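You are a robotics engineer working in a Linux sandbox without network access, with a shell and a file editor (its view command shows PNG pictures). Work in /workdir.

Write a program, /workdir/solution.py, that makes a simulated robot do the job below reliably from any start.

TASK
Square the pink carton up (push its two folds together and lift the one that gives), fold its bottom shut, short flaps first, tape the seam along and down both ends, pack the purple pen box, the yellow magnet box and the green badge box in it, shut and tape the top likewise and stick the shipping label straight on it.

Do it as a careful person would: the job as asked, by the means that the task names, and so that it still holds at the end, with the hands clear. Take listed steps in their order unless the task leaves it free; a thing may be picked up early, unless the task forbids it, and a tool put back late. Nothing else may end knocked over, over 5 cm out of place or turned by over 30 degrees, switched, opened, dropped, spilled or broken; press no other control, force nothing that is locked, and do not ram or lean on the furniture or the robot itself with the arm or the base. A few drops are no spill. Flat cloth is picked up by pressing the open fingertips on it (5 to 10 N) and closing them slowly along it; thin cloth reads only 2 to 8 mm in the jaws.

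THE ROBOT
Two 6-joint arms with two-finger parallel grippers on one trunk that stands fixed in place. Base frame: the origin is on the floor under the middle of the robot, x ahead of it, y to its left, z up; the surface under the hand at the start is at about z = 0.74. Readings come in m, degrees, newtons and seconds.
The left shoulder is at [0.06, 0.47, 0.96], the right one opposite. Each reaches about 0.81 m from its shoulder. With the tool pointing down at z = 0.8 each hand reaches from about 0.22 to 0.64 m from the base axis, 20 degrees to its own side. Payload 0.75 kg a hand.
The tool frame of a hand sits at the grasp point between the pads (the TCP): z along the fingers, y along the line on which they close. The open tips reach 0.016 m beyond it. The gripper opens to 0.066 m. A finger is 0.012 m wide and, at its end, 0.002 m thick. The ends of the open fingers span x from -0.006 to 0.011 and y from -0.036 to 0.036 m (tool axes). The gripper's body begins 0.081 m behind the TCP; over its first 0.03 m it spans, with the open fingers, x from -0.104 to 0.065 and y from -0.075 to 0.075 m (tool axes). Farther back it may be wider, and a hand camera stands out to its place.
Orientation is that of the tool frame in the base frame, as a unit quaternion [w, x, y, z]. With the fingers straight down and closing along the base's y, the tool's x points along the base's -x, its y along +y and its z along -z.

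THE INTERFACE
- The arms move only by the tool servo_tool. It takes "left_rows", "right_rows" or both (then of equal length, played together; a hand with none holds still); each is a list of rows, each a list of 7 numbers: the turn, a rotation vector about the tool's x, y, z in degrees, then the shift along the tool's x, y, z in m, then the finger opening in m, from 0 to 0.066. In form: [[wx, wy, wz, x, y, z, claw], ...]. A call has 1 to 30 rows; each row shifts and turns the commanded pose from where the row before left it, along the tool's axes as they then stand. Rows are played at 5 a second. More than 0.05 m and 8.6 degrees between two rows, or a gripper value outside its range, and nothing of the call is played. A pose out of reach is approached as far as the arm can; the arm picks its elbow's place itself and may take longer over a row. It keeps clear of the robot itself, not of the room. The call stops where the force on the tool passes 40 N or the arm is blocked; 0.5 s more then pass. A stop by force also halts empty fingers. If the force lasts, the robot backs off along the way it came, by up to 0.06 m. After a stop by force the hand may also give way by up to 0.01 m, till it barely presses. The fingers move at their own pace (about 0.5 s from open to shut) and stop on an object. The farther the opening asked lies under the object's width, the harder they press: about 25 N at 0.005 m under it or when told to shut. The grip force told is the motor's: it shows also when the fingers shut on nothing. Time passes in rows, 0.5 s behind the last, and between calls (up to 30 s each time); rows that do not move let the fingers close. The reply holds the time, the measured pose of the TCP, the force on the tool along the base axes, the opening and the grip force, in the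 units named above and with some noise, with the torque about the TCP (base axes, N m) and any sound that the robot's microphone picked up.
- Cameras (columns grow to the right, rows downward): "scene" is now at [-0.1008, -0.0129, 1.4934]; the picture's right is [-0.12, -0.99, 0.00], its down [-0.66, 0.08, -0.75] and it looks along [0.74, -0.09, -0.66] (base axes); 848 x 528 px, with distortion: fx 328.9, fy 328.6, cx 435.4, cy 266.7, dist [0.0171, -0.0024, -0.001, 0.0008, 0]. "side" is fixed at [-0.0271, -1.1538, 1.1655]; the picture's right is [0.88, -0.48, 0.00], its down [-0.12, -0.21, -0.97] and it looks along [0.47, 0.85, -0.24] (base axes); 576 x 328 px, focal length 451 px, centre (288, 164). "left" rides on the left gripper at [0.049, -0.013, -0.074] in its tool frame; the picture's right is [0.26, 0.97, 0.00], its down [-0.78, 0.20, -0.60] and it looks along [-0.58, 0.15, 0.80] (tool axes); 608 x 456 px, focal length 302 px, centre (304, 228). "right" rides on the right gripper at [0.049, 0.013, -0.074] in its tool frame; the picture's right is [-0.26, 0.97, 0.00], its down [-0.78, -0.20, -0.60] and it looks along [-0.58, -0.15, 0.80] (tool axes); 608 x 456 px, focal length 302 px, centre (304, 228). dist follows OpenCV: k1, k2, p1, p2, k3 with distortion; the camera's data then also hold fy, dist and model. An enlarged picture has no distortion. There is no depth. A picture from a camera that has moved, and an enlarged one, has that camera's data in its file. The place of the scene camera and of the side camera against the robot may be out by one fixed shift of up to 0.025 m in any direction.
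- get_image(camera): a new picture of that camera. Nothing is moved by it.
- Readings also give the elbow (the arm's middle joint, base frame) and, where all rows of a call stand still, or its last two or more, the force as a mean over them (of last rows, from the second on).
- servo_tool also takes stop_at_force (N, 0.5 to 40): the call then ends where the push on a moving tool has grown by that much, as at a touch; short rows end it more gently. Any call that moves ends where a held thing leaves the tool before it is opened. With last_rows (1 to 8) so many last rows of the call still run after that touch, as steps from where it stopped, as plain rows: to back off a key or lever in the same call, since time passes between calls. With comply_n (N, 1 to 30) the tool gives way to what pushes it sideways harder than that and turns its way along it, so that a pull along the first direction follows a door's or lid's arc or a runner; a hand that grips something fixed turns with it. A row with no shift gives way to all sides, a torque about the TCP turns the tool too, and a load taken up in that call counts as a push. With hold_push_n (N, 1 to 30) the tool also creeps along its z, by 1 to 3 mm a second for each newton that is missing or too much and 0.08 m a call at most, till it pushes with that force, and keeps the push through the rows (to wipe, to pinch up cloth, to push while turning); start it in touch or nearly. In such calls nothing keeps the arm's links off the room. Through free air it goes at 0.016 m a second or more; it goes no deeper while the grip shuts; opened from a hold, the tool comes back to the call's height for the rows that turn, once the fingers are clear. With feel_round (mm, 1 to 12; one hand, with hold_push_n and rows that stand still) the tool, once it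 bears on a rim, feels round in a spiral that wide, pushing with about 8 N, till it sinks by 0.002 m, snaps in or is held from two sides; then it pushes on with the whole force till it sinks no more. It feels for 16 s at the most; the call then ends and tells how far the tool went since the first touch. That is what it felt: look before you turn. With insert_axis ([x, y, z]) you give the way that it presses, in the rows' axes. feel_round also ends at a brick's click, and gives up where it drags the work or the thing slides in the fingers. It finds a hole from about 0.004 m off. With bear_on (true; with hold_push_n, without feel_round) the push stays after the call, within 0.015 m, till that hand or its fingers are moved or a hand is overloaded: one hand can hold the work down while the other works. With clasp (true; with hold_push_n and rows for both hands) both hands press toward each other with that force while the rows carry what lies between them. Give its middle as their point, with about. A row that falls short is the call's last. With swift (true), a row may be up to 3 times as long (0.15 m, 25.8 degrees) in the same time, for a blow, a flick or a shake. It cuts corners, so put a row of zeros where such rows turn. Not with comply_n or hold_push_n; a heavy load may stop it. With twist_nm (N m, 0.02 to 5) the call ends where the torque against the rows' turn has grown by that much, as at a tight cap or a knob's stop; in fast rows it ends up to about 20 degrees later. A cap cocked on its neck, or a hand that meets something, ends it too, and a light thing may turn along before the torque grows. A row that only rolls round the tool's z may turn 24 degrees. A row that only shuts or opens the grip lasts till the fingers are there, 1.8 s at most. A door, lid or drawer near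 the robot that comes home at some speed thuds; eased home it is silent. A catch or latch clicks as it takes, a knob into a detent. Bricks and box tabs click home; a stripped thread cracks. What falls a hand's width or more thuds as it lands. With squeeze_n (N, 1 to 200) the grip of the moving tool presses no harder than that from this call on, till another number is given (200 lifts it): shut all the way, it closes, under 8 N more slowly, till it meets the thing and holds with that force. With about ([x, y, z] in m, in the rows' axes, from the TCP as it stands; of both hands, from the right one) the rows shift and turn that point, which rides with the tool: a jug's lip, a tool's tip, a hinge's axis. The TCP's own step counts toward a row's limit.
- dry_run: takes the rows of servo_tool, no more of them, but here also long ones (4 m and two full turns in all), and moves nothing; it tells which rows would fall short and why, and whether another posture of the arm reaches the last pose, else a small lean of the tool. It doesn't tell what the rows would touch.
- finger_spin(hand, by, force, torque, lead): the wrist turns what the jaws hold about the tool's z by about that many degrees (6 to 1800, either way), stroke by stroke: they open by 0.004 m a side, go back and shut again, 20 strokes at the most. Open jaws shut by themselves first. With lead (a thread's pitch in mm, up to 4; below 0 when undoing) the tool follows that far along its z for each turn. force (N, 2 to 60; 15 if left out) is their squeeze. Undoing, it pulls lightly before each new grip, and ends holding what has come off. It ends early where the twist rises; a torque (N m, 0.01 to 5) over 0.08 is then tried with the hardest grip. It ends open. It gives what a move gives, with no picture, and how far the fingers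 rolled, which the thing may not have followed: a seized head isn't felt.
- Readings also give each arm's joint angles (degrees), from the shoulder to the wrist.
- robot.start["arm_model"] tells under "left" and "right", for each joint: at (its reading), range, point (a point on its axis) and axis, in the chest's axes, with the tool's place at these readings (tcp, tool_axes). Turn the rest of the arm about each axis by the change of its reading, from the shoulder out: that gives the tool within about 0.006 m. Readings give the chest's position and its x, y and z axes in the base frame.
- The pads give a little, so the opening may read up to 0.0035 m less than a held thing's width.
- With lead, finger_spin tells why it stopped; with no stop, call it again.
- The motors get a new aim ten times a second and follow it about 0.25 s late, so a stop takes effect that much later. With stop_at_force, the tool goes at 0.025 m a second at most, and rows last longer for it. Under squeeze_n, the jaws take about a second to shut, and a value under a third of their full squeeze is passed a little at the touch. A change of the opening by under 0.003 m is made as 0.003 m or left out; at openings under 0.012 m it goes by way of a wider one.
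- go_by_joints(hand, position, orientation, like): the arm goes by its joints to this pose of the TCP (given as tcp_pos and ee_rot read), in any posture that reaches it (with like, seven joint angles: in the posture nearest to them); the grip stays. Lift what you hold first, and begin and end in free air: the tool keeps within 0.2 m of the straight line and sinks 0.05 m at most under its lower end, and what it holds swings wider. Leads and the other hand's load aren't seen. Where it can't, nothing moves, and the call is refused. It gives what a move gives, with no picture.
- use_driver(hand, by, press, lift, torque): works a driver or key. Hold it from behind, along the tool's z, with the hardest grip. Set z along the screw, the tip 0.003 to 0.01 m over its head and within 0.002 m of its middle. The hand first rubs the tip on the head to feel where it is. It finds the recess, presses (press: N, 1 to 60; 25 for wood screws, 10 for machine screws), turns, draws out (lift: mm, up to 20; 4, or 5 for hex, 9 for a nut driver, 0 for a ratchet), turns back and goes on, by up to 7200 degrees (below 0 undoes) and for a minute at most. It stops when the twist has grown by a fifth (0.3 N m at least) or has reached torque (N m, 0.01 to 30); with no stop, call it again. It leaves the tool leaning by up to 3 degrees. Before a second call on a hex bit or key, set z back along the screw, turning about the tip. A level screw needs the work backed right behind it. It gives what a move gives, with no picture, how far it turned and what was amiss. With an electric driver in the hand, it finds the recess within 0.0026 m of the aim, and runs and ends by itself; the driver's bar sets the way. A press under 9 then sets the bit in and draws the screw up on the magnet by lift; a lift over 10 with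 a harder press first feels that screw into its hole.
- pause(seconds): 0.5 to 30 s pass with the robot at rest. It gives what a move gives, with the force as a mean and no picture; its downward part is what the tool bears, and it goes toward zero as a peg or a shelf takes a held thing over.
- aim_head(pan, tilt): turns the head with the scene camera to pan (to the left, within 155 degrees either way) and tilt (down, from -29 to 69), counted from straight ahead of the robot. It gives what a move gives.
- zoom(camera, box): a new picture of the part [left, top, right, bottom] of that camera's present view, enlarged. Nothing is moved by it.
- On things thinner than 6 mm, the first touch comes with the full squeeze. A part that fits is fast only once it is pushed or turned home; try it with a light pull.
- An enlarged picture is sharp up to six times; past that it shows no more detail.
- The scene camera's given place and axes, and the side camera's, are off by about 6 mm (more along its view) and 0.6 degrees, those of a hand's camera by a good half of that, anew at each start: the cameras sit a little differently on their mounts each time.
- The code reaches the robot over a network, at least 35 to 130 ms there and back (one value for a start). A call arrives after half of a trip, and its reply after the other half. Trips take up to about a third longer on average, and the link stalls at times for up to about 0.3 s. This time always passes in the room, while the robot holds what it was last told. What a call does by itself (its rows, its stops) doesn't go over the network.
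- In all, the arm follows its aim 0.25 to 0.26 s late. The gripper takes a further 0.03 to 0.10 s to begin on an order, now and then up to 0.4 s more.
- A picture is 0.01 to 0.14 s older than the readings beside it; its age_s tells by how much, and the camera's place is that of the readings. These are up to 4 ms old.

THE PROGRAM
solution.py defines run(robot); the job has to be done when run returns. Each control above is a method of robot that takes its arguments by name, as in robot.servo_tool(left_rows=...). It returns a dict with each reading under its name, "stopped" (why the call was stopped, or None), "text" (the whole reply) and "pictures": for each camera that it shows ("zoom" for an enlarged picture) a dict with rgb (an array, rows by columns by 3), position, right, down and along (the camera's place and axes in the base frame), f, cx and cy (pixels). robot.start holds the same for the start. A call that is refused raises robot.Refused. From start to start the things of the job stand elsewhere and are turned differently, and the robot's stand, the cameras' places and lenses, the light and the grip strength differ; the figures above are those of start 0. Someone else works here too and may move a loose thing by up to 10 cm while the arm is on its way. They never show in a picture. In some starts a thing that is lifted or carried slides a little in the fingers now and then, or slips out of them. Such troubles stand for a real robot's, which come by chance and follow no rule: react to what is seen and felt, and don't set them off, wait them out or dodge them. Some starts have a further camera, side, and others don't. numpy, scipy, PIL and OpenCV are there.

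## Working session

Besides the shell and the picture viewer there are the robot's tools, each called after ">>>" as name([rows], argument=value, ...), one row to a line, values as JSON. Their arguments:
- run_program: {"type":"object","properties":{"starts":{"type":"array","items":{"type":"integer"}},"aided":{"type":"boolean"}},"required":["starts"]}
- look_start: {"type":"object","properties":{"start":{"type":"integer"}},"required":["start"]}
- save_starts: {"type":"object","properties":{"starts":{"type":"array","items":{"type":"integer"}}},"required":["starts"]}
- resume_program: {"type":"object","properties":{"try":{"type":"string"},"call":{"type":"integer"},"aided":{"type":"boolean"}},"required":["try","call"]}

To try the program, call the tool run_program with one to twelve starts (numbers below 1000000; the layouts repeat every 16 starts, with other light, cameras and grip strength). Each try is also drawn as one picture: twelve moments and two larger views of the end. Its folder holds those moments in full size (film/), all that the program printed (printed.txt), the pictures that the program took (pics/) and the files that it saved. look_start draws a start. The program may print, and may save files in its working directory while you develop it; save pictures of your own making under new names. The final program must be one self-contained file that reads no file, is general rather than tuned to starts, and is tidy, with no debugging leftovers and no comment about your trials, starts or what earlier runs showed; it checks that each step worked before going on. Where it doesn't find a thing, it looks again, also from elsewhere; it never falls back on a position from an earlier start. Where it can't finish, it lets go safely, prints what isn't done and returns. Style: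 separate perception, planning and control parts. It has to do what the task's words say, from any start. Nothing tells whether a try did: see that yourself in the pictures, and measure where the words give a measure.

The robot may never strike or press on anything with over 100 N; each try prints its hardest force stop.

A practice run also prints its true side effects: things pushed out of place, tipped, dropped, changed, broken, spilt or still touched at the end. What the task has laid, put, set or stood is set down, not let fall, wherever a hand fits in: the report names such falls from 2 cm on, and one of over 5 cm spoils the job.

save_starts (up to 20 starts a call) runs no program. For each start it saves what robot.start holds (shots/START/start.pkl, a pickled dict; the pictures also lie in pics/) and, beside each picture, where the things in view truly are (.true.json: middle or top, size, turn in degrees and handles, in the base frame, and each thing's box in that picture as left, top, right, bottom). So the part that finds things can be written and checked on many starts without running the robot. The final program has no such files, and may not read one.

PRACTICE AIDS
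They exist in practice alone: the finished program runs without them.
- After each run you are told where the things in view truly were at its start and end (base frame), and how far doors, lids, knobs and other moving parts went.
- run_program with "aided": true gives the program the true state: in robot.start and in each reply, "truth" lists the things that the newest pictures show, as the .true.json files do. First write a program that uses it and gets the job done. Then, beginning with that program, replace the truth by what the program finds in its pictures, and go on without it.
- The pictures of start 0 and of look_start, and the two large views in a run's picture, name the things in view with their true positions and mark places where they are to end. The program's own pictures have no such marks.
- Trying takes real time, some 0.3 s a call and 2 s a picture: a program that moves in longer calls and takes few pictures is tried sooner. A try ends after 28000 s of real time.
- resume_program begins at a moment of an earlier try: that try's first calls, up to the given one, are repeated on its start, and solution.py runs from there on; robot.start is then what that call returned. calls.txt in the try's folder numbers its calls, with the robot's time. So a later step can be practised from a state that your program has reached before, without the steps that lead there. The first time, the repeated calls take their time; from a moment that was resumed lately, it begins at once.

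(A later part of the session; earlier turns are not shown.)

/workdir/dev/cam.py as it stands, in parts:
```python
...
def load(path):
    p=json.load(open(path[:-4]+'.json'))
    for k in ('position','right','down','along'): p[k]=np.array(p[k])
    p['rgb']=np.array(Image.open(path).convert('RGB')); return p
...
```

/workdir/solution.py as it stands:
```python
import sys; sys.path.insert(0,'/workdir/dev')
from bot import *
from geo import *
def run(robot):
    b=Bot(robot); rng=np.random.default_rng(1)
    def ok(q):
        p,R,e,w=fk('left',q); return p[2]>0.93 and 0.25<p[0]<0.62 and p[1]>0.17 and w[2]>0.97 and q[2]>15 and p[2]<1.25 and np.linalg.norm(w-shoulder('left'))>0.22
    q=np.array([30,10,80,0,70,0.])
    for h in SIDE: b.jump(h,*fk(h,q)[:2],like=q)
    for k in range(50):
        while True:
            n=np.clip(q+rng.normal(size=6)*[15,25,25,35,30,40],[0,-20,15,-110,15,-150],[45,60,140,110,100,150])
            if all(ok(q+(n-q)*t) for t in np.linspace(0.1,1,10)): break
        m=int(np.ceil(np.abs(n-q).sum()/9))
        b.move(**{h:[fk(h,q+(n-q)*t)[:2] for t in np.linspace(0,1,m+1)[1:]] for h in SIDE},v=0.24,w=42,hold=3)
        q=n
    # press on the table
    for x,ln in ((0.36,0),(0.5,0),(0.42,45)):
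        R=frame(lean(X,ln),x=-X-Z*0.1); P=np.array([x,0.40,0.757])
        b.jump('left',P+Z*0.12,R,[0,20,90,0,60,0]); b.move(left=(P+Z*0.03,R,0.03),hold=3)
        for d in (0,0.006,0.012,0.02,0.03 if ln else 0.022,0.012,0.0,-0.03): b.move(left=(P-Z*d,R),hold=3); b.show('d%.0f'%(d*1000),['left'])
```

```bash
cd /workdir; cat dev/kin.py dev/bot.py
```

```text
import numpy as np
from scipy.spatial.transform import Rotation as Rot
UP=np.array([0,0,1.])
L1,L2,L3,BEND=0.3059,0.300,0.1997,11.27
def q2R(q): return Rot.from_quat([q[1],q[2],q[3],q[0]]).as_matrix()
def R2q(R):
    q=Rot.from_matrix(R).as_quat(); return [float(q[3]),float(q[0]),float(q[1]),float(q[2])]
def rot(axis,deg):
    a=np.asarray(axis,float); return Rot.from_rotvec(a/np.linalg.norm(a)*np.radians(deg)).as_matrix()
def unit(v):
    v=np.asarray(v,float); return v/np.linalg.norm(v)
def frame(z,y=None,x=None):
    z=unit(z)
    if y is not None:
        y=np.asarray(y,float); y=unit(y-z*(y@z)); return np.column_stack([np.cross(y,z),y,z])
    x=np.asarray(x,float); x=unit(x-z*(x@z)); return np.column_stack([x,np.cross(z,x),z])
SIDE={'left':1,'right':-1}
LIM=np.array([[-175,175],[-104,70],[2,178],[-175,175],[-105,126],[-175,175]],float)
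def shoulder(h): return np.array([0.06,0.47*SIDE[h],0.96])
X,Y,Z=np.eye(3)
def fk(h,q):
    s=SIDE[h]
    if len(q)==7: q=[q[0],q[1],q[3],q[4],q[5],q[6]]
    R=rot(Z,-s*q[0])@rot(Y,q[1]); e=shoulder(h)+R@rot(Y,BEND)@Z*L1
    R=R@rot(Y,q[2]); w=e+R@Z*L2
    R=R@rot(Z,-s*q[3])@rot(Y,q[4])@rot(Z,-s*q[5])
    return w+R@Z*L3,R,e,w
def ik(h,p,R,near=None):
    """all elbow-up solutions"""
    s=SIDE[h]; w=np.asarray(p)-R[:,2]*L3-shoulder(h)
    d=np.linalg.norm(w)
    if d>L1+L2 or d<0.05: return None
    hd=np.degrees(np.arctan2(w[1],w[0])); r=np.hypot(w[0],w[1])
    a=np.degrees(np.arccos((L1*L1+d*d-L2*L2)/(2*L1*d))); b=np.degrees(np.arccos((L2*L2+d*d-L1*L1)/(2*L2*d)))
    el=np.degrees(np.arctan2(r,w[2])); q2=el-a-BEND; q3=el+b-q2
    M=(rot(Z,hd)@rot(Y,q2+q3)).T@R
    q5=np.degrees(np.arccos(np.clip(M[2,2],-1,1))); q4=np.degrees(np.arctan2(M[1,2],M[0,2])); q6=np.degrees(np.arctan2(M[2,1],-M[2,0]))
    wr=lambda x:(x+180)%360-180
    sols=[np.array([-s*hd,q2,q3,wr(-s*q4),q5,wr(-s*q6)]),np.array([-s*hd,q2,q3,wr(-s*(q4+180)),-q5,wr(-s*(q6+180))])]
    if near is None: near=np.array([0,0,90,0,60,0.])
    near=np.asarray(near,float)
    if len(near)==7: near=near[[0,1,3,4,5,6]]
    sols.sort(key=lambda q:np.abs(q-near)[3:].sum())
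    return sols[0]
def margin(q):
    return -99 if q is None else float(np.minimum(q-LIM[:,0],LIM[:,1]-q).min())
from kin import *
import time, pickle, os, json
np.set_printoptions(precision=3,suppress=True,linewidth=200)
OPEN,SHUT=0.066,0.0
TABLE=0.74
def angle(Ra,Rb): return np.degrees(np.linalg.norm(Rot.from_matrix(Ra.T@Rb).as_rotvec()))
def slerp(Ra,Rb,t): return Ra@Rot.from_rotvec(Rot.from_matrix(Ra.T@Rb).as_rotvec()*t).as_matrix()
class Bot:
    def __init__(s,robot,state=None):
        s.robot=robot; s.r=robot.start; s.n=0; s.pics={}; s.log=[]; s.seen={t['name']:t for t in robot.start.get('truth',[])}
        s.cmd={h:(s.pos(h),s.ori(h)) for h in SIDE}; s.grip={h:OPEN for h in SIDE}; s.mem={}
        if state:
            d=pickle.load(open(state,'rb')); s.cmd,s.grip,s.n,s.mem,s.r=d['cmd'],d['grip'],d['n'],d['mem'],d['r']
    def mark(s,name):
        pickle.dump(dict(cmd=s.cmd,grip=s.grip,n=s.n,mem=s.mem,r={k:v for k,v in s.r.items() if k!='pictures'}),open(name+'.pkl','wb'))
        print('MARK',name,'call',s.n,'t',s.r.get('t'))
    def call(s,name,**kw):
        r=getattr(s.robot,name)(**kw); s.n+=1
        if 'left_tcp_pos' in r: s.r=r
        if 'truth' in r: s.tr={t['name']:t for t in r['truth']}; s.seen.update(s.tr)
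        return r
    def pos(s,h): return np.array(s.r[h+'_tcp_pos'])
    def ori(s,h): return q2R(s.r[h+'_ee_rot'])
    def force(s,h): return np.array(s.r.get(h+'_mean force',s.r[h+'_force']))
    def gap(s,h): return s.r[h+'_finger_gap']
    def joints(s,h): return np.array(s.r[h+'_joint angles'])[[0,1,3,4,5,6]]
    def show(s,tag='',hands=SIDE):
        for h in hands:
            print(f'{tag:10s}{h[0].upper()} p',s.pos(h),'err',np.round((s.pos(h)-s.cmd[h][0])*1000).astype(int),'F',np.round(s.force(h),1),'gap %.1f'%(s.gap(h)*1000),'q',np.round(s.joints(h)).astype(int),(s.r['stopped'] or '')[:90])
    def jump(s,h,p,R,like=None):
        q=ik(h,p,R,like)
        kw={} if q is None else dict(like=[q[0],q[1],0,q[2],q[3],q[4],q[5]])
        r=s.call('go_by_joints',hand=h,position=[float(v) for v in p],orientation=R2q(R),**kw)
        s.cmd[h]=(np.array(p,float),R)
        if r['stopped']: print('JUMP STOP',r['stopped']); s.cmd[h]=(s.pos(h),s.ori(h))
        return r
    def play(s,tracks,**opts):
        """tracks: hand -> list of (p,R,grip), one per row"""
        n=len(next(iter(tracks.values())))
        for a in range(0,n,30):
            kw={}
            for h,tr in tracks.items():
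                p,R=s.cmd[h]; rows=[]
                for (p1,R1,g) in tr[a:a+30]:
                    rows.append([*map(float,Rot.from_matrix(R.T@R1).as_rotvec(degrees=True)),*map(float,R.T@(p1-p)),float(g)]); p,R=p1,R1
                kw[h+'_rows']=rows; s.cmd[h]=(np.array(p),R); s.grip[h]=g
            r=s.call('servo_tool',**kw,**opts)
            if not r['stopped'] and not opts:
                with open('joints.log','a') as f:
                    for h in tracks:
                        q=ik(h,*s.cmd[h],s.joints(h))
                        if q is not None: f.write(json.dumps([h,list(q),list(s.joints(h)),list(s.force(h)),list(r[h+'_ft_torque'])])+'\n')
            odd=[l for l in r['text'].split('\n') if not l.startswith(('left_','right_','chest','head','t:','left joints','right joints','stops so far','stopped'))]
            if odd: print('   NOTE',odd)
            if r['stopped']:
                if 'as much as was asked' not in r['stopped']: print('   STOP',r['stopped'])
                for h in SIDE: s.cmd[h]=(s.pos(h),s.cmd[h][1] if angle(s.cmd[h][1],s.ori(h))<3 and 'asked' in r['stopped'] else s.ori(h))
                return r
            if 'hold_push_n' in opts:
                for h in tracks:
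                    p,R=s.cmd[h]; z=R[:,2]; s.cmd[h]=(p+z*((s.pos(h)-p)@z+opts['hold_push_n']/1700),R)
        return r
    def move(s,left=None,right=None,v=0.12,w=35,hold=0,**opts):
        """waypoints (p,R[,grip]); None keeps"""
        ways={h:(x if isinstance(x,list) else [x]) for h,x in (('left',left),('right',right)) if x is not None}
        m=max(map(len,ways.values())); cur={h:(*s.cmd[h],s.grip[h]) for h in ways}; tracks={h:[] for h in ways}
        for k in range(m):
            nxt={}
            for h,ws in ways.items():
                x=tuple(ws[min(k,len(ws)-1)])+(None,)
                nxt[h]=tuple(c if a is None else a for a,c in zip(x[:3],cur[h]))
            n=max(max(int(np.ceil(np.linalg.norm(nxt[h][0]-cur[h][0])/(v*0.2)-1e-6)),int(np.ceil(angle(nxt[h][1],cur[h][1])/(w*0.2)-1e-6)),1) for h in ways)
            for h in ways:
                for i in range(1,n+1):
                    tracks[h].append((cur[h][0]+(np.asarray(nxt[h][0])-cur[h][0])*i/n,slerp(cur[h][1],nxt[h][1],i/n),nxt[h][2]))
            cur=nxt
        for h in ways:
            tracks[h]+=[tracks[h][-1]]*hold
            q=s.joints(h)
            for i,(p,R,g) in enumerate(tracks[h]):
                q1=ik(h,p,R,q)
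                if margin(q1)<0 or np.abs(q1-q).max()>40: print('   PLAN WARN',h,i,p,q,q1); break
                q=q1
        return s.play(tracks,**opts)
    def shift(s,h,d,**kw): return s.move(**{h:(s.cmd[h][0]+np.asarray(d),None)},**kw)
    def fingers(s,h,g,**kw): return s.play({h:[(*s.cmd[h],g)]},**kw)
    def touch(s,h,d,f=3,**kw): return s.shift(h,d,v=0.02,stop_at_force=f,**kw)
    def settle(s,h,p,tol=0.002,tries=2):
        for _ in range(tries):
            e=p-s.pos(h)
            if np.linalg.norm(e)<tol: break
            s.shift(h,e)
    def image(s,cam):
        p=s.call('get_image',camera=cam)['pictures'][cam]; s.pics[cam]=p; return p
    def zoom(s,cam,P,half):
        """half: metres round P"""
        if cam not in s.pics: s.image(cam)
        p=s.pics[cam]; d=np.array(P)-p['position']; k=p['f']/(d@p['along'])
        u,v=p['cx']+k*d@p['right'], p['cy']+k*d@p['down']
        H,W=p['rgb'].shape[:2]; hh=min(half*k,H/2-1); w=hh*W/H
        u=np.clip(u,w,W-w); v=np.clip(v,hh,H-hh)
        return s.call('zoom',camera=cam,box=[int(u-w),int(v-hh),int(u+w),int(v+hh)])['pictures']['zoom']
    def carton(s,tag=''):
        o=[]
        for n,t in sorted(s.tr.items()):
            if n=='pink carton': o.insert(0,f"C {t['centre']} yaw {t['yaw']} tilt {t['tilt']}")
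            elif n.startswith('pink') and 'now' in t: o.append(''.join(w[0] for w in n.split()[2:])+':%g'%t['now'])
        print(tag,'CARTON',' '.join(o))
```

```bash
cd /workdir; cat dev/geo.py dev/cart.py dev/gunx.py dev/tp.py dev/cam.py dev/tail.sh dev/sheet.py
```

```text
from kin import *
def boxpts(lo,hi,step=0.012):
    ax=[np.linspace(a,b,max(2,int(np.ceil((b-a)/step))+1)) for a,b in zip(lo,hi)]
    G=np.stack(np.meshgrid(*ax,indexing='ij'),-1).reshape(-1,3)
    return G[(np.isclose(G,lo)|np.isclose(G,hi)).any(1)]
_cache={}
def handparts(h,gap):
    key=(h,round(gap,3))
    if key in _cache: return _cache[key]
    parts={}
    # z, x lo, x hi, inner y, outer y (from the tip's inner face)
    prof=np.array([[0.016,-0.004,0.009,0,0.002],[0,-0.011,0.014,0.002,0.010],[-0.02,-0.02,0.021,0.004,0.020],[-0.036,-0.028,0.027,0.006,0.026],[-0.052,-0.028,0.027,0.008,0.028],[-0.058,-0.021,0.021,0.008,0.028],[-0.072,-0.021,0.021,0.008,0.028]])
    F=[]
    for z in np.linspace(0.016,-0.072,15):
        a=[np.interp(-z,-prof[:,0],prof[:,k]) for k in range(1,5)]
        for s in (-1,1):
            for x in np.linspace(a[0],a[1],4):
                for y in a[2:]: F.append([x,s*(gap/2+y),z])
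    F=np.array(F); parts['tip']=F[F[:,2]>-0.001]; parts['finger']=F[F[:,2]<=-0.001]
    parts['rail']=np.vstack([boxpts([-0.022,-0.076,-0.10],[0.022,0.076,-0.072]),boxpts([-0.038,-0.035,-0.10],[0.034,0.035,-0.085])])
    yc=-0.013*SIDE[h]
    parts['cam']=boxpts([0.04,yc-0.013,-0.088],[0.065,yc+0.013,-0.063])
    D=boxpts([-0.021,-0.022,-0.012],[0.021,0.022,0.012])@rot(Y,30).T+[-0.086,0,-0.111]
    parts['d405']=np.vstack([D,boxpts([-0.075,-0.012,-0.135],[-0.04,0.012,-0.115])])
    parts['motor']=np.vstack([boxpts([-0.042,-0.02,-0.135],[0.02,0.02,-0.10]),boxpts([-0.035,-0.035,-0.215],[0.035,0.035,-0.135],0.02)])
    _cache[key]=parts; return parts
def armpts(h,p,R,gap,near=None):
    out={k:p+v@R.T for k,v in handparts(h,gap).items()}
    q=ik(h,p,R,near)
    if q is not None:
        _,_,e,w=fk(h,q); d=unit(e-w); a=unit(np.cross(d,Z+1e-3)); c=np.cross(d,a)
        ring=np.array([a*np.cos(t)+c*np.sin(t) for t in np.arange(8)*np.pi/4])
        out['forearm']=np.vstack([w+d*s+ring*(0.038 if s<0.11 else 0.025) for s in np.arange(0,0.3,0.025)])
    return out,q
class Box:
    def __init__(s,c,R,size): s.c=np.array(c,float); s.R=R if np.ndim(R) else rot(Z,R); s.h=np.array(size,float)/2
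    def dist(s,P):
        d=np.abs((P-s.c)@s.R)-s.h
        return np.linalg.norm(np.maximum(d,0),axis=1)+np.minimum(d.max(1),0)
    def pts(s,step=0.012): return s.c+boxpts(-s.h,s.h,step)@s.R.T
    def moved(s,p,R): return Box(p+R@s.c,R@s.R,s.h*2)
class Cyl:
    def __init__(s,c,R,r,hh): s.c=np.array(c,float); s.R=R; s.r=r; s.hh=hh
    def dist(s,P):
        L=(P-s.c)@s.R; d=np.stack([np.hypot(L[:,0],L[:,1])-s.r,np.abs(L[:,2])-s.hh],1)
        return np.linalg.norm(np.maximum(d,0),axis=1)+np.minimum(d.max(1),0)
    def pts(s,step=0.012):
        return s.c+np.array([[s.r*np.cos(t),s.r*np.sin(t),z] for t in np.linspace(0,2*np.pi,max(10,int(6.3*s.r/step)),endpoint=False) for z in np.linspace(-s.hh,s.hh,5)])@s.R.T
    def moved(s,p,R): return Cyl(p+R@s.c,R@s.R,s.r,s.hh)
I3=np.eye(3)
GUN={'roller':Cyl([0,0,0],I3,0.012,0.026),'roll':Cyl([-0.107,0.0615,0],I3,0.054,0.025),'handle':Box([-0.235,0.033,0],I3,[0.12,0.024,0.038]),
     'blade':Box([-0.015,0.019,0],I3,[0.004,0.014,0.05]),'plate':Box([-0.10,0.035,-0.028],I3,[0.19,0.05,0.003])}
GUN_P,GUN_R=np.array([0.642,-0.541,0.769]),rot(Z,10)
def gun_at(p,R): return {k:v.moved(p,R) for k,v in GUN.items()}
def room(tr=None):
    o={'table':Box([0.62,-0.1,0.69],I3,[0.7,1.6,0.1]),'card':Box([0.871,-0.289,0.873],rot(Z,-8)@rot(Y,27),[0.005,0.42,0.3])}
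    o.update(gun_at(GUN_P,GUN_R))
    for n,t in (tr or {}).items():
        if n.endswith(' box'): o[n]=Box(t['centre'],t['yaw'],t['size'])
        if n=='shipping label':
            R=rot(Z,t['yaw']); o['feeder']=Box(np.array(t['centre'])+R@[0,0.026,-0.038],R,[0.12,0.118,0.075]); o['label']=Box(t['centre'],R,[0.076,0.114,0.002])
    return o
def clear(parts,obs,lim=0.015,skip=()):
    out=[]
    for a,P in parts.items():
        for n,o in obs.items():
            if (a,n) in skip: continue
            d=o.dist(P).min()
            if d<lim: out.append((round(d*1000),a,n))
    return sorted(out)
def between(A,B):
    from scipy.spatial import cKDTree
    best=(9,)
    for b,Q in B.items():
        t=cKDTree(Q)
        for a,P in A.items(): best=min(best,(t.query(P)[0].min(),a,b))
    return (round(best[0]*1000),)+best[1:]
def draw(groups,out='/workdir/tmp/s.png',scale=700,c=(0.42,-0.15,0.9)):
    from PIL import Image,ImageDraw
    W=520; im=Image.new('RGB',(3*W,W*len(groups)),'white'); d=ImageDraw.Draw(im)
    for r,g in enumerate(groups):
        for k,(u,v) in enumerate([(-Y,-X),(-Y,-Z),(X,-Z)]):
            for P,col in g:
                for x,y in zip((P-c)@u*scale,(P-c)@v*scale):
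                    if abs(x)<W/2 and abs(y)<W/2: d.rectangle([k*W+W/2+x,r*W+W/2+y,k*W+W/2+x+1,r*W+W/2+y+1],fill=col)
    im.save(out)
def truth(i):
    import json; d={}
    for c in ['scene','left','right','side']:
        for t in json.load(open(f'/workdir/shots/{i}/pics/000_{c}.true.json'))['things']: d[t['name']]=t
    if 'pink carton' not in d:
        t=d['pink carton inside']; d['pink carton']=dict(centre=list(np.array(t['top'])+rot(Z,t['yaw'])@Y*0.0445),yaw=t['yaw'])
    return d
def lean(d,deg): return np.asarray(d)*np.sin(np.radians(deg))-Z*np.cos(np.radians(deg))
def gunpose(t):
    R=rot(Z,t['yaw']); return np.array(t['centre'])+R@[0.1415,-0.0505,0],R
from bot import *
from geo import *
def model(th):
    t=np.radians(th); d=np.array([np.cos(t),np.sin(t),0]); n=np.array([-np.sin(t),np.cos(t),0])
    W={'front':-0.085*d-0.002*Y,'back':0.085*d+0.002*Y,'left':-0.12*X+0.002*n,'right':0.12*X-0.002*n}
    m={}
    for k,p in W.items():
        m['pink carton' if k=='front' else f'pink carton {k} wall']=('centre',p)
        e=0.0515 if k in('front','back') else 0.0465
        m[f'pink carton {k} top flap']=('pivot',p-Z*e); m[f'pink carton {k} bottom flap']=('pivot',p+Z*e)
    return m
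def pose(tr):
    """centre, axes (u, front->back, toward the BOTTOM flaps), theta"""
    th=[t['now'] if 'back' not in n else 180-t['now'] for n,t in tr.items() if n.startswith('pink') and n.endswith('wall')]
    th=th[0] if th else 90
    m=model(th); A=np.array([v[1] for n,v in m.items() if n in tr]); B=np.array([tr[n][v[0]] for n,v in m.items() if n in tr])
    R=Rot.align_vectors(B-B.mean(0),A-A.mean(0))[0].as_matrix(); c=B.mean(0)-R@A.mean(0)
    return c,R,th
def look(b,tag='',c=(0.44,-0.1,0.87),half=0.24,cam='scene'):
    b.zoom(cam,np.array(c),half)
    try:
        c,R,th=pose(b.tr)
        print(tag,'C',c,'hd %.0f'%np.degrees(np.arctan2(R[1,0],R[0,0])),'e',R[:,2],'th %.1f'%th,' '.join(''.join(w[0] for w in n.split()[2:4])+':%.0f'%t['now'] for n,t in sorted(b.tr.items()) if n.endswith('flap') and abs(t['now'])>2))
        return c,R,th
    except Exception as e: print(tag,'no pose',e)
from bot import *
from geo import *
def gunname(b): return [n for n in b.tr if 'gun' in n][0]
def inhand(b):
    t=b.tr[gunname(b)]; R=b.ori('right'); p=b.pos('right')
    c=R.T@(t['centre']-p); h=R.T@(t['handles'][0]-p)
    d=c-h; x=unit(d+Y*0.0175); y=unit(-Y+x*x[1]); G=np.column_stack([x,y,np.cross(x,y)])
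    return h+G@[0.235,-0.033,0],G
def truegun(b,T):
    """roller, tilt; assumes the gun's plane is upright"""
    t=b.tr[gunname(b)]; c=np.array(t['centre']); h=np.array(t['handles'][0]); d=c-h
    tilt=np.degrees(np.arctan2(-d@T,-d[2])-np.arctan2(0.0175,0.0935))
    x=unit(d)*1.0; z=unit(np.cross(np.cross(d,np.cross(Z,T)),d)); x=rot(z,-np.degrees(np.arctan2(0.0175,0.0935)))@x; y=np.cross(z,x)
    return h+x*0.235-y*0.033,tilt,np.degrees(np.arcsin(z[2]))
def handfor(gp,gR,P,T,tilt):
    """hand pose with roller at P, travel T, handle leaning forward by tilt"""
    x=-Z*np.cos(np.radians(tilt))-T*np.sin(np.radians(tilt)); z=np.cross(Z,T); W=np.column_stack([x,np.cross(z,x),z])
    R=W@gR.T; return P-R@gp,R
def roller(b,gp): return b.pos('right')+b.ori('right')@gp
def grasp(beta,xg=-0.2,depth=0.004):
    b=np.radians(beta); z=np.array([np.cos(b),0,-np.sin(b)]); x=np.array([np.sin(b),0,np.cos(b)])
    return np.array([xg,0.033,0])+z*depth,frame(z,x=x)
from cart import *
from gunx import *
class Tp:
    def __init__(s,b):
        s.b=b; s.gp,s.gR,s.c,s.u=[b.mem[k] for k in ('gp','gR','c','u')]; s.a=np.cross(Z,s.u); s.B=np.array([s.u,s.a,Z]); s.cam='side'; s.at=0.0; s.half=0.16
        s.cm=s.B@(b.cmd['right'][0]+b.cmd['right'][1]@s.gp-s.c); print('cmd roller',s.cm)
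    def go(s,d,tilt,tag,v=0.03,**kw):
        b=s.b; s.cm+=np.array(d)/1000
        b.move(right=handfor(s.gp,s.gR,s.c+s.B.T@s.cm,-s.u,tilt),hold=2,v=v,w=12,**kw)
        return s.see(tag)
    def see(s,tag):
        b=s.b
        b.zoom(s.cam,s.c+s.u*s.at+Z*0.04,s.half); cc,R,th=pose(b.tr); P,tl,ro=truegun(b,-s.u); I=lambda v:np.round(s.B@v*1000).astype(int)
        print(tag,'true',I(P-cc),'read',I(roller(b,s.gp)-cc),'cmd',I(s.c+s.B.T@s.cm-cc),'F',np.round(s.B@b.force('right')).astype(int),'tilt %.0f roll %.0f'%(tl,ro),'mv',I(cc-s.c)[:2],' '.join('%.0f'%t['now'] for n,t in sorted(b.tr.items()) if n.endswith('flap') and ('front' in n or 'back' in n) and abs(t['now'])>5),*[n for n in b.tr if not n.startswith('pink') and 'box' not in n and 'gun' not in n and 'label' not in n])
        return s.B@(P-cc)*1000
import json, numpy as np, cv2
from PIL import Image
def load(path):
    p=json.load(open(path[:-4]+'.json'))
    for k in ('position','right','down','along'): p[k]=np.array(p[k])
    p['rgb']=np.array(Image.open(path).convert('RGB')); return p
def ray(p,u,v):
    x,y=(u-p['cx'])/p['f'],(v-p['cy'])/p.get('fy',p['f'])
    if 'dist' in p:
        x,y=cv2.undistortPoints(np.array([[[x,y]]],float),np.eye(3),np.array(p['dist'],float))[0,0]
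    return p['right']*x+p['down']*y+p['along']
def onz(p,u,v,z):
    d=ray(p,u,v); return p['position']+d*(z-p['position'][2])/d[2]
def proj(p,P):
    d=np.atleast_2d(P)-p['position']; c=np.stack([d@p['right'],d@p['down'],d@p['along']],1)
    K=np.array([[p['f'],0,p['cx']],[0,p.get('fy',p['f']),p['cy']],[0,0,1]])
    return cv2.projectPoints(c,np.zeros(3),np.zeros(3),K,np.array(p.get('dist',[0]*5),float))[0][:,0]
def ortho(p,z,x0,x1,y0,y1,res=0.0005):
    xs=np.arange(x1,x0,-res); ys=np.arange(y1,y0,-res)
    XX,YY=np.meshgrid(xs,ys,indexing='ij'); P=np.stack([XX,YY,np.full_like(XX,z)],-1).reshape(-1,3)
    uv=proj(p,P).reshape(len(xs),len(ys),2).astype(np.float32)
    im=cv2.remap(p['rgb'],uv[...,0],uv[...,1],cv2.INTER_LINEAR)
    return im
def grid(im,x0,x1,y0,y1,res,step=0.02):
    im=im.copy()
    for x in np.arange(np.ceil(x0/step)*step,x1,step):
        r=int((x1-x)/res); o=im.copy(); cv2.line(o,(0,r),(im.shape[1],r),(0,0,255),1); im=cv2.addWeighted(im,.7,o,.3,0); cv2.putText(im,'%.2f'%x,(0,r),0,0.35,(255,0,0))
    for y in np.arange(np.ceil(y0/step)*step,y1,step):
        c=int((y1-y)/res); o=im.copy(); cv2.line(o,(c,0),(c,im.shape[0]),(0,0,255),1); im=cv2.addWeighted(im,.7,o,.3,0); cv2.putText(im,'%.2f'%y,(c-15,10),0,0.35,(255,0,0))
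    return im
#!/bin/bash
# usage: tail.sh N COLS W [glob]
cd /workdir; d=$(ls -d runs/* | tail -1)
python3 dev/sheet.py ${2:-3} ${3:-510} $(ls $d/pics/${4:-*zoom.png} | tail -$1)
import sys
from PIL import Image, ImageDraw
import os
def sheet(paths,out,cols=2,w=760):
    ims=[Image.open(p).convert('RGB') for p in paths]
    ims=[i.resize((w,int(i.height*w/i.width)),Image.LANCZOS) for i in ims]
    h=max(i.height for i in ims); rows=(len(ims)+cols-1)//cols
    S=Image.new('RGB',(cols*w,rows*h))
    for k,i in enumerate(ims):
        d=ImageDraw.Draw(i); d.rectangle([0,0,110,12],fill=(0,0,0)); d.text((2,0),os.path.basename(paths[k])[:-4],fill=(255,255,0))
        S.paste(i,((k%cols)*w,(k//cols)*h))
    S.save(out)
if __name__=='__main__':
    sheet(sys.argv[3:],'/workdir/tmp/s.png',int(sys.argv[1]),int(sys.argv[2]))
```

```bash
cd /workdir; for r in 024 026 029 033 034; do echo "=== $r"; cat runs/${r}_start11/solution.py; done
```

```text
=== 024
import sys; sys.path.insert(0,'/workdir/dev')
from bot import *
from geo import *
def run(robot):
    b=Bot(robot,'/workdir/runs/010_start11/pushed.pkl')
    c=np.array([0.461,-0.084,0.74]); u=rot(Z,-97)@X; a=np.cross(Z,u)
    b.image('scene')
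    p0=b.cmd['right'][0]; l0=b.cmd['left'][0]
    for th in [10,20,30,45,47,49,51,53,55,57,60]:
        t=np.radians(th); d=(np.cos(t)-1)*u*0.17+Z*np.sin(t)*0.17*(1-th/90*0.15); s=u*0.07*min(1,th/60)**2
        b.move((l0+s,frame(lean(u,25+22*min(1,th/60)**2),x=-u)),(p0+d+s,None),v=0.05,hold=2)
        if th>=45:
            b.show('th %d'%th); b.zoom('scene',c+u*0.08+Z*0.05,0.18); b.carton()
            if b.tr['pink carton left wall']['now']>10: break
            b.zoom('scene',b.pos('right'),0.04); b.zoom('scene',b.pos('left'),0.04)
=== 026
import sys; sys.path.insert(0,'/workdir/dev')
from bot import *
from geo import *
def run(robot):
    b=Bot(robot,'/workdir/runs/010_start11/square.pkl')
    c=np.array([0.467,-0.138,0.744]); u=rot(Z,-99)@X; a=np.cross(Z,u)
    b.image('scene')
    def see(tag): b.show(tag); b.zoom('scene',c+Z*0.1-u*0.03,0.2); b.carton()
    p,R=b.cmd['right']; k=np.array([0.018,0,-0.015]); K=p+R@k
    R=frame(lean(-u,-25),x=-u)
    b.move(right=(K-R@k,R),w=20,hold=2); see('rolled')
    for i in range(6):
        b.shift('right',-Z*0.005,hold=2); b.show('press',['right'])
        if b.force('right')[2]>9: break
    b.shift('left',-u*0.03); b.move(left=(b.cmd['left'][0]-u*0.14+Z*0.2,None)); see('left off')
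    b.mark('pressed')
    p0=b.cmd['right'][0]
    for th in (100,110,120,130,142):
        t=np.radians(th); d=u*0.175*np.cos(t)+Z*0.175*(np.sin(t)-1)
        b.move(right=(p0+d,None),v=0.05,hold=2); b.show('th%d'%th,['right'])
        if th in (110,130,142): b.zoom('scene',c+Z*0.1-u*0.03,0.2); b.carton()
    b.mark('over')
    ws=[(p0+u*0.175*np.cos(t)+Z*0.175*(np.sin(t)-1)+(u*0.03+Z*0.03)*f,None) for t,f in zip(np.radians([130,115,100,85]),[0.3,0.6,1,1.5])]
    b.move(right=ws,v=0.05); b.shift('right',u*0.05+Z*0.05); see('free')
    b.mark('free')
=== 029
import sys; sys.path.insert(0,'/workdir/dev')
from cart import *
def run(robot):
    b=Bot(robot,'/workdir/runs/026_start11/free.pkl')
    b.image('scene'); c,Rc,th=look(b,'start')
    u=Rc[:,0]; u=unit(u*[1,1,0])
    sg={'left':-1,'right':1}
    def hand(h,c,Rb,out,tilt):
        d=-sg[h]*u; R=Rb@frame(lean(d,90-tilt),x=-Z); tip=c+Rb@(sg[h]*u*(0.122+out))
        return tip-R[:,2]*0.016+Z*(0.005 if h=='left' else 0),R,0.05
    c0=c+Z*0.012
    I=np.eye(3)
    for h in SIDE:
        p,R,g=hand(h,c0+Z*0.1,I,0.05,15); b.jump(h,p,R,[0,30,80,0,0,-145])
    b.move(**{h:hand(h,c0,I,0.025,15) for h in SIDE},hold=1)
    o=-0.010
    b.move(**{h:hand(h,c0,I,o,15) for h in SIDE},v=0.04,hold=2); b.show('clasp'); look(b,'clasp')
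    c1=np.array([0.44,-0.1,0.945]); Ry=rot(Z,-90-np.degrees(np.arctan2(u[1],u[0])))
    b.move(**{h:[hand(h,c0+Z*0.04,I,o,10),hand(h,c1,Ry,o,0)] for h in SIDE},v=0.08,w=25,hold=2); b.show('lift'); look(b,'lift')
    b.move(**{h:hand(h,c1,rot(Y,90)@Ry,o,0) for h in SIDE},v=0.08,w=30,hold=2); b.show('roll'); look(b,'roll')
    c2=c1*[1,1,0]+Z*0.878
    b.move(**{h:hand(h,c2,rot(Y,90)@Ry,o,0) for h in SIDE},v=0.05,hold=2); b.show('down'); look(b,'down')
    b.move(**{h:hand(h,c2,rot(Y,90)@Ry,0.04,0) for h in SIDE},v=0.05,hold=2); b.show('off'); look(b,'off')
    b.mark('stood')
=== 033
import sys; sys.path.insert(0,'/workdir/dev')
from cart import *
def run(robot):
    b=Bot(robot,'/workdir/runs/030_start11/short.pkl')
    b.image('scene'); c,Rc,th=look(b,'start')
    u=Rc[:,0]; u=unit(u*[1,1,0]); a=np.cross(Z,u)
    sg={'left':-1,'right':1}
    def hand(h,ang,r,tilt,off=0):
        d=-sg[h]*u; R=frame(lean(d,90-tilt),x=-Z); a=np.radians(ang)
        tip=c-d*0.12+Z*0.0465+r*(Z*np.cos(a)+d*np.sin(a))+(off+0.006)*(Z*np.sin(a)-d*np.cos(a))
        return tip-R[:,2]*0.016+Z*(0.012 if h=='left' else 0.008),R,0.04
    def over(): b.move(**{h:[hand(h,60,0.05,45,0.01),hand(h,90,0.045,60),hand(h,115,0.045,65),hand(h,140,0.045,70,-0.005)] for h in SIDE},v=0.08,hold=2)
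    def rel(): b.move(**{h:[hand(h,90,0.045,60),hand(h,50,0.06,45,0.01)] for h in SIDE},v=0.08,hold=2)
    over(); b.call('pause',seconds=25); rel(); c,Rc,th=look(b,'rel')
    b.mark('set')
    def hand(h,ang,r,off=0,along=0,g=SHUT,tilt=45,yaw=None):
        d=-sg[h]*a; yaw={'left':20,'right':5}[h] if yaw is None else yaw
        R=frame(lean(rot(Z,yaw)@(-sg[h]*u),90-tilt),x=-Z); t=np.radians(ang)
        tip=c-d*0.087+Z*0.0515+r*(Z*np.cos(t)+d*np.sin(t))+(off+0.004)*(Z*np.sin(t)-d*np.cos(t))+sg[h]*u*along
        return tip-R[:,2]*0.016+Z*(0.012 if h=='left' else 0.010),R,g
    b.move(**{h:[(b.cmd[h][0]+Z*0.06+sg[h]*u*0.03,None,SHUT),hand(h,0,0.11,0.03,0.06),hand(h,0,0.06,0.03)] for h in SIDE},hold=1); b.show('pre')
    for ang,off,al in ((10,0,0),(30,-0.008,0),(50,-0.008,0.005),(70,-0.008,0.02),(90,-0.006,0.035)):
        b.move(**{h:hand(h,ang,0.06,off,al) for h in SIDE},v=0.05,hold=2); b.show('a%d'%ang); look(b,'a%d'%ang)
    b.mark('long90')
    for k in range(2):
        b.call('pause',seconds=30)
        b.move(**{h:hand(h,90,0.06,0.04,al) for h in SIDE},v=0.05,hold=2); look(b,'rel')
        b.move(**{h:hand(h,90,0.06,-0.006,al) for h in SIDE},v=0.05,hold=2)
    b.mark('long')
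=== 034
import sys; sys.path.insert(0,'/workdir/dev')
from cart import *
def run(robot):
    b=Bot(robot,'/workdir/runs/033_start11/set.pkl')
    b.image('scene'); c,Rc,th=look(b,'start')
    u=Rc[:,0]; u=unit(u*[1,1,0]); a=np.cross(Z,u)
    sg={'left':-1,'right':1}
    b.move(**{h:(b.cmd[h][0]+Z*0.07+sg[h]*u*0.10,None) for h in SIDE})
    P=c-a*0.087+Z*0.128; R=frame(-Z,y=a)
    print(ik('right',P,R),ik('right',P,frame(-Z,y=-a)))
    b.jump('right',P+Z*0.06,R); b.move(right=(P+Z*0.008,R,0.05),hold=1); b.show('at',['right'])
    b.fingers('right',SHUT,squeeze_n=15); b.show('pinch',['right']); look(b,'pinch')
    c1=np.array([0.43,-0.09,c[2]]); yaw=0-np.degrees(np.arctan2(u[1],u[0]))
    ws=[(c+(c1-c)*t+rot(Z,yaw*t)@(P-c)+Z*0.016,rot(Z,yaw*t)@R) for t in np.linspace(0,1,7)]
    b.move(right=ws,w=25,hold=2); b.show('yawed',['right']); look(b,'yawed')
    b.shift('right',-Z*0.008); b.fingers('right',0.04,squeeze_n=200); b.shift('right',Z*0.06); c,Rc,th=look(b,'off')
    u=Rc[:,0]; u=unit(u*[1,1,0]); a=np.cross(Z,u)
    def hand(h,ang,r,tilt,off=0):
        d=sg[h]*a; R=frame(lean(d,90-tilt),x=-Z); t=np.radians(ang)
        tip=c-d*0.087+Z*0.0515+r*(Z*np.cos(t)+d*np.sin(t))+(off+0.006)*(Z*np.sin(t)-d*np.cos(t))
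        return tip-R[:,2]*0.016+Z*(0.014 if h=='left' else 0.008),R,0.06
    b.shift('right',-a*0.08); p,R,g=hand('right',0,0.12,15,0.06); b.jump('right',p,R,[0,30,80,80,60,-120])
    b.move(**{h:hand(h,0,0.065,15,0.03) for h in SIDE},hold=1); b.mark('prelong')
    for ang,tilt,r,off in ((20,20,0.065,-0.012),(45,30,0.06,-0.012),(70,38,0.055,-0.008),(90,42,0.05,-0.008)):
        b.move(**{h:hand(h,ang,r,tilt,off) for h in SIDE},v=0.05,hold=2); b.show('a%d'%ang); look(b,'a%d'%ang)
    b.mark('long90')
    for k in range(2):
        b.call('pause',seconds=30)
        b.move(**{h:hand(h,90,0.05,42,0.05) for h in SIDE},v=0.05,hold=2); look(b,'rel')
        if k==0: b.move(**{h:hand(h,90,0.05,42,-0.008) for h in SIDE},v=0.05,hold=2)
    b.mark('long')
```

```bash
cd /workdir; for r in 046 047 048; do echo "=== $r"; cat runs/${r}_start11/solution.py; done; cat tmp/t14.py; ls shots/11 shots/11/pics
```

```text
=== 046
import sys; sys.path.insert(0,'/workdir/dev')
from tp import *
def run(robot):
    b=Bot(robot,'/workdir/runs/034_start11/long.pkl')
    b.image('scene'); b.image('side'); c,Rc,th=look(b,'start')
    u=unit(Rc[:,0]*[1,1,0]); a=np.cross(Z,u)
    b.move(left=(b.cmd['left'][0]+Z*0.05+a*0.02,None),right=(b.cmd['right'][0]+Z*0.05-a*0.1,None))
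    R=frame(lean(rot(Z,-25)@u,40),x=-Z); tip=c-u*0.06+Z*0.054+a*0.004
    b.move(left=[(tip-R[:,2]*0.016+Z*0.08,R,OPEN),(tip-R[:,2]*0.016-Z*0.012,R)],v=0.06,hold=2); b.show('straddle',['left']); look(b,'straddle')
    P,G=GUN_P,GUN_R; hp,hR=grasp(92); H=P+G@hp; R=G@rot(X,8)@hR
    b.jump('right',H+Z*0.15,R,[-11,10,105,-170,-60,-10]); b.show('flip',['right'])
    b.move(right=[(H+Z*0.08,R,0.05),(H+Z*0.025,R)],hold=1); b.settle('right',H+Z*0.025)
    b.touch('right',-Z*0.04,4); b.show('touch',['right']); b.shift('right',Z*0.008); b.fingers('right',SHUT); b.show('grip',['right']); b.zoom('scene',H,0.12)
    b.mark('gripped')
    k=np.array([0,0,-0.026]); K=P+G@k
    def held(roll,pitch,yaw,up):
        W=rot(Z,yaw)@G@rot(Y,pitch)@rot(X,roll); kk=np.array([0,0,-0.026]); return K+Z*(up+0.012*np.sin(np.radians(roll)))+W@(hp-kk),W@hR
    for roll,pitch,yaw,up in ((18,10,-10,0.004),(40,16,-25,0.008),(70,24,-40,0.012),(88,30,-48,0.016),(90,35,-52,0.08)):
        b.move(right=held(roll,pitch,yaw,up),w=20,v=0.08,hold=2); b.show('r%d'%roll,['right']); b.zoom('scene',H+Z*0.05+X*0.06,0.17)
        try: gp,gR=inhand(b); print('   beta %.0f'%np.degrees(np.arccos(gR[2,0])),gp,b.tr[gunname(b)]['foot_top_z'])
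        except Exception as e: print(e)
    b.move(right=[handfor(gp,gR,np.array([0.56,-0.40,0.95]),rot(Z,145)@X,30),handfor(gp,gR,c+u*0.15-a*0.15+Z*0.08,-u,8)],hold=2); b.show('up',['right']); look(b,'up',c=(0.5,-0.25,1.05))
    gp,gR=inhand(b); print('   beta %.0f'%np.degrees(np.arccos(gR[2,0])),gp)
    b.mem.update(gp=gp,gR=gR,c=c,u=u)
    b.mark('near')
=== 047
import sys; sys.path.insert(0,'/workdir/dev')
from tp import *
def run(robot):
    b=Bot(robot,'/workdir/runs/046_start11/gripped.pkl')
    b.image('scene'); b.image('side'); c,Rc,th=look(b,'start')
    u=unit(Rc[:,0]*[1,1,0]); a=np.cross(Z,u)
    b.shift('left',-Z*0.035,hold=2); b.show('straddle',['left'])
    P,G=GUN_P,GUN_R; hp,hR=grasp(92); H=P+G@hp
    k=np.array([0,0,-0.026]); K=P+G@k
    def held(roll,pitch,yaw,up):
        W=rot(Z,yaw)@G@rot(Y,pitch)@rot(X,roll); kk=np.array([0,0,-0.026]); return K+Z*(up+0.012*np.sin(np.radians(roll)))+W@(hp-kk),W@hR
    b.move(right=[held(*x) for x in ((18,10,-10,0.004),(40,16,-25,0.008),(70,24,-40,0.012),(88,30,-48,0.016),(90,35,-52,0.08))],w=25,v=0.1)
    gR=hR.T; gp=-gR@hp
    b.move(right=[handfor(gp,gR,np.array([0.56,-0.40,0.95]),rot(Z,145)@X,30),handfor(gp,gR,c+u*0.165-a*0.1+Z*0.05,-u,4)],hold=2); b.show('up',['right']); look(b,'up',c=(0.5,-0.25,1.05))
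    gp,gR=inhand(b); print('   beta %.0f'%np.degrees(np.arccos(gR[2,0])),gp)
    b.mem.update(gp=gp,gR=gR,c=c,u=u)
    b.move(right=handfor(gp,gR,c+u*0.16+Z*0.04,-u,4),hold=2); b.show('near',['right'])
    b.mark('near')
    t=Tp(b); go=t.go; t.at=0.1; t.half=0.12
    p=t.see('near')
    p=go([136-p[0],-p[1],20-p[2]],2,'touch')
    p=go([-20,-p[1],0],0,'press')
    p=go([-20,-p[1]/2,0],0,'press')
    p=go([-10,-p[1]/2,0],0,'press')
    b.mark('pressed')
    p=go([0,-p[1]/2,15],0,'up')
    p=go([0,-p[1]/2,15],3,'up')
    p=go([5,-p[1]/2,15],6,'up')
    p=go([5,-p[1]/2,15],10,'up')
    b.mark('up')
=== 048
import sys; sys.path.insert(0,'/workdir/dev')
from tp import *
def run(robot):
    b=Bot(robot,'/workdir/runs/047_start11/up.pkl'); b.image('scene')
    t=Tp(b); go=t.go; t.at=0.05; t.half=0.14; c,u=t.c,t.u
    p=go([0,-15,-35],15,'down')
    p=go([-35,-p[1],-5],18,'top')
    p=go([-35,-p[1],0],22,'top')
    pL,RL=b.cmd['left']
    b.move(left=[(pL+Z*0.07,RL),(pL+Z*0.09+Y*0.2,RL)])
    p=go([-50,-p[1],-3],30,'top')
    p=go([-50,-p[1],-3],40,'top')
    R=frame(lean(rot(Z,-65)@X,40),y=rot(Z,25)@X)
    P=c+u*0.04+Z*0.068-Y*0.009
    b.move(left=[(P+Z*0.08+Y*0.1,R,0.0),(P+Z*0.04,R),(P-Z*0.04,R)],hold=2); b.show('hold',['left'])
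    t.cam='scene'; t.at=-0.12; t.half=0.1
    p=go([-55,-p[1],-3],50,'top')
    b.mark('end')
    p=go([-30,-p[1],15],58,'off')
    p=go([0,-p[1],-15],62,'down')
    p=go([35,-p[1],0],64,'wall')
    p=go([15,-p[1],-10],64,'wall')
    p=go([0,-p[1],-20],64,'wall')
    p=go([0,-p[1],-15],64,'wall')
    b.mark('wall')
import sys,json,glob; sys.path.insert(0,'/workdir/dev')
from bot import *
def jac(h,q):
    p,R,_,_=fk(h,q); J=[]
    for j in range(6):
        d=np.array(q,float); d[j]+=0.01; p1,R1,_,_=fk(h,d); J.append(np.r_[p1-p,Rot.from_matrix(R1@R.T).as_rotvec()]/np.radians(0.01))
    return np.array(J).T
if __name__=='__main__':
  for f in sys.argv[1:]:
    for l in open(f):
        h,qc,q,F,M=json.loads(l); e=np.array(q)-qc; t=jac(h,q).T@np.r_[F,M]
        print(h[0],'e',np.round(e,1),'tau',np.round(t,2))
shots/11:
pics
start.pkl

shots/11/pics:
000_left.json
000_left.png
000_left.true.json
000_right.json
000_right.png
000_right.true.json
000_scene.json
000_scene.png
000_scene.true.json
000_side.json
000_side.png
000_side.true.json
```

View /workdir/shots/11/pics/000_scene.png

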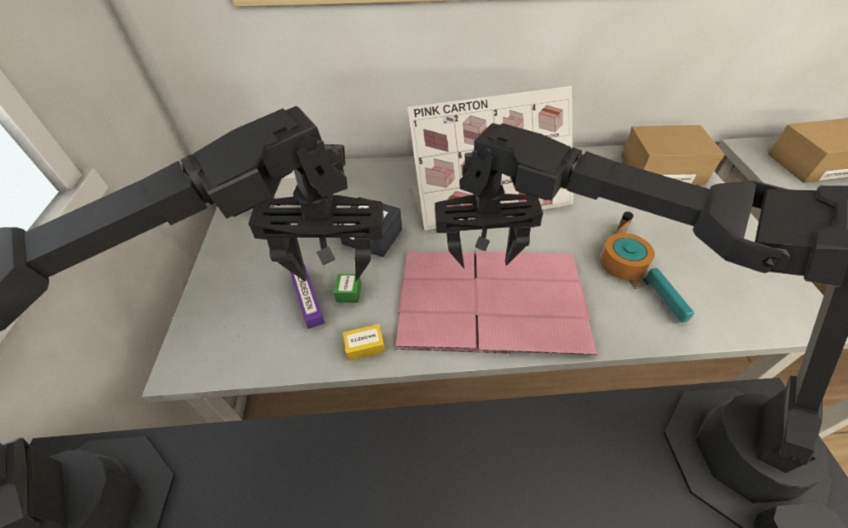

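```bash
cd /workdir; python3 -c "
import json
for c in ['scene']:
    d=json.load(open('shots/11/pics/000_%s.true.json'%c))
    for t in d['things']: print(t)
"; ls runs/048_start11 runs/048_start11/film; tail -30 runs/048_start11/printed.txt
```

```text
{'name': 'pink carton', 'centre': [0.461, -0.084, 0.742], 'size': [0.24, 0.101, 0.004], 'yaw': -97.0, 'tilt': 0, 'foot_top_z': [0.74, 0.743]}
{'name': 'purple pen box', 'centre': [0.489, 0.245, 0.755], 'size': [0.165, 0.036, 0.03], 'yaw': -160.0, 'tilt': 0, 'foot_top_z': [0.74, 0.77], 'box': [290, 263, 325, 329]}
{'name': 'pink carton inside', 'top': [0.417, -0.079, 0.828], 'size': [0.228, 0.158], 'yaw': -97.0}
{'name': 'yellow magnet box', 'centre': [0.353, 0.112, 0.756], 'size': [0.075, 0.05, 0.032], 'yaw': 101.0, 'tilt': 0, 'foot_top_z': [0.74, 0.772], 'box': [343, 324, 385, 361]}
{'name': 'green badge box', 'centre': [0.497, 0.152, 0.758], 'size': [0.055, 0.05, 0.036], 'yaw': 174.0, 'tilt': 0, 'foot_top_z': [0.74, 0.776], 'box': [334, 273, 362, 303]}
{'name': 'shipping label', 'centre': [0.648, 0.115, 0.815], 'size': [0.076, 0.114, 0.0], 'yaw': -118.0, 'tilt': 0, 'foot_top_z': [0.814, 0.816], 'box': [344, 206, 388, 240]}
{'name': 'pink carton front bottom flap', 'centre': [0.368, -0.073, 0.742], 'handles': [[0.338, -0.03, 0.742]], 'moves': 'turns', 'axis': [0.13, 0.99, 0.0], 'pivot': [0.411, -0.078, 0.742], 'now': 0.0, 'shut_open': [90.0, 0.0], 'box': [396, 317, 510, 354]}
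{'name': 'pink carton left bottom flap', 'centre': [0.376, -0.038, 0.749], 'handles': [[0.338, -0.061, 0.75]], 'moves': 'turns', 'axis': [-0.13, -0.99, 0.03], 'pivot': [0.419, -0.044, 0.749], 'now': 0.0, 'shut_open': [90.0, 0.0], 'box': [396, 312, 476, 348]}
{'name': 'pink carton back bottom flap', 'centre': [0.347, -0.241, 0.752], 'handles': [[0.307, -0.275, 0.752]], 'moves': 'turns', 'axis': [-0.13, -0.99, 0.0], 'pivot': [0.39, -0.247, 0.752], 'now': 0.0, 'shut_open': [90.0, 0.0], 'box': [478, 314, 597, 355]}
{'name': 'pink carton left wall', 'centre': [0.466, -0.05, 0.749], 'moves': 'turns', 'axis': [-0.99, 0.13, 0.0], 'pivot': [0.455, -0.134, 0.75], 'now': 2.0, 'shut_open': [90.0, 0.0], 'box': [398, 279, 476, 313]}
{'name': 'pink carton back wall', 'centre': [0.44, -0.253, 0.752], 'moves': 'turns', 'axis': [-0.99, 0.13, 0.0], 'pivot': [0.425, -0.372, 0.75], 'now': 178.0, 'shut_open': [90.0, 0.0], 'box': [475, 278, 590, 319]}
{'name': 'pink carton left top flap', 'centre': [0.555, -0.061, 0.749], 'handles': [[0.589, -0.065, 0.749]], 'moves': 'turns', 'axis': [0.13, 0.99, -0.03], 'pivot': [0.512, -0.055, 0.749], 'now': 0.0, 'shut_open': [90.0, 0.0], 'box': [403, 252, 474, 280]}
{'name': 'pink carton front top flap', 'centre': [0.554, -0.096, 0.742], 'handles': [[0.589, -0.101, 0.742]], 'moves': 'turns', 'axis': [-0.13, -0.99, 0.0], 'pivot': [0.511, -0.091, 0.742], 'now': 0.0, 'shut_open': [90.0, 0.0], 'box': [474, 254, 476, 279]}
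{'name': 'pink carton back top flap', 'centre': [0.533, -0.265, 0.752], 'handles': [[0.567, -0.269, 0.752]], 'moves': 'turns', 'axis': [0.13, 0.99, 0.0], 'pivot': [0.49, -0.259, 0.752], 'now': 0.0, 'shut_open': [90.0, 0.0], 'box': [476, 251, 579, 281]}
runs/048_start11:
calls.txt
end.pkl
film
film.png
joints.log
pics
printed.txt
solution.py
wall.pkl

runs/048_start11/film:
00_250s.png
01_250s.png
02_264s.png
03_264s.png
04_277s.png
05_277s.png
06_292s.png
07_292s.png
08_307s.png
09_307s.png
10_315s.png
11_315s.png
cmd roller [ 0.101 -0.     0.096]
down true [101  16  65] read [103   1  70] cmd [100  -5  61] F [2 1 9] tilt 15 roll -5 mv [  1 -10] 90 90
   NOTE ['heard: rip']
top true [85  9 66] read [ 80 -21  69] cmd [ 65 -22  56] F [3 1 9] tilt 22 roll -9 mv [  1 -10] 90 90
   NOTE ['heard: rip, rip']
top true [56  4 65] read [ 47 -37  66] cmd [ 30 -30  56] F [3 0 7] tilt 27 roll -11 mv [  1 -10] 90 90
top true [ 1  5 66] read [ -6 -46  64] cmd [-21 -44  53] F [3 1 6] tilt 36 roll -12 mv [2 0] 90 90
   NOTE ['heard: snap, rip, rip']
top true [-51   0  65] read [-57 -51  63] cmd [-71 -49  50] F [2 1 4] tilt 46 roll -9 mv [2 0] 90 90
   PLAN WARN left 11 [ 0.469 -0.117  0.984] [ 51.801  54.473  24.054   9.52   62.553 -14.606] None
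   NOTE ['left hand out of reach, approached as far as the arm can: row 12 (row 12: the arm is stretched; short by 0.004 m and 0.0 degrees)']
hold      L p [ 0.474 -0.106  0.992] err [ 5 10 88] F [-1.   5.5  1.8] gap 0.0 q [ 52  60  14  10  65 -14] 
   NOTE ['heard: rip, rip']
top true [-105   -5   66] read [-113  -51   57] cmd [-125  -47   47] F [2 1 3] tilt 58 roll -5 mv [ 2 -3] 90 90
MARK end call 173 t 302.6
off true [-165   11   42] read [-150  -50   53] cmd [-155  -43   62] F [ 2  3 -5] tilt 54 roll -7 mv [ 2 -2] 90 90
down true [-165    0   31] read [-150  -62   42] cmd [-155  -54   47] F [ 1 -1 -2] tilt 59 roll -6 mv [ 2 -2] 90 90
wall true [-138   -3   24] read [-125  -64   36] cmd [-125  -53   47] F [-2 -1 -3] tilt 61 roll -6 mv [ 6 -3] 90 90
wall true [-141    2    7] read [-124  -61   23] cmd [-121  -50   37] F [-2 -2 -3] tilt 59 roll -6 mv [18 -3] 90 90
wall true [-138    7   -1] read [-122  -56   12] cmd [-124  -51   17] F [ 0  0 -2] tilt 61 roll -6 mv [20 -3] 90 90
wall true [-141    0  -19] read [-123  -63   -2] cmd [-124  -58    2] F [ 0  1 -2] tilt 60 roll -6 mv [20 -3] 90 90
MARK wall call 185 t 315.0
```

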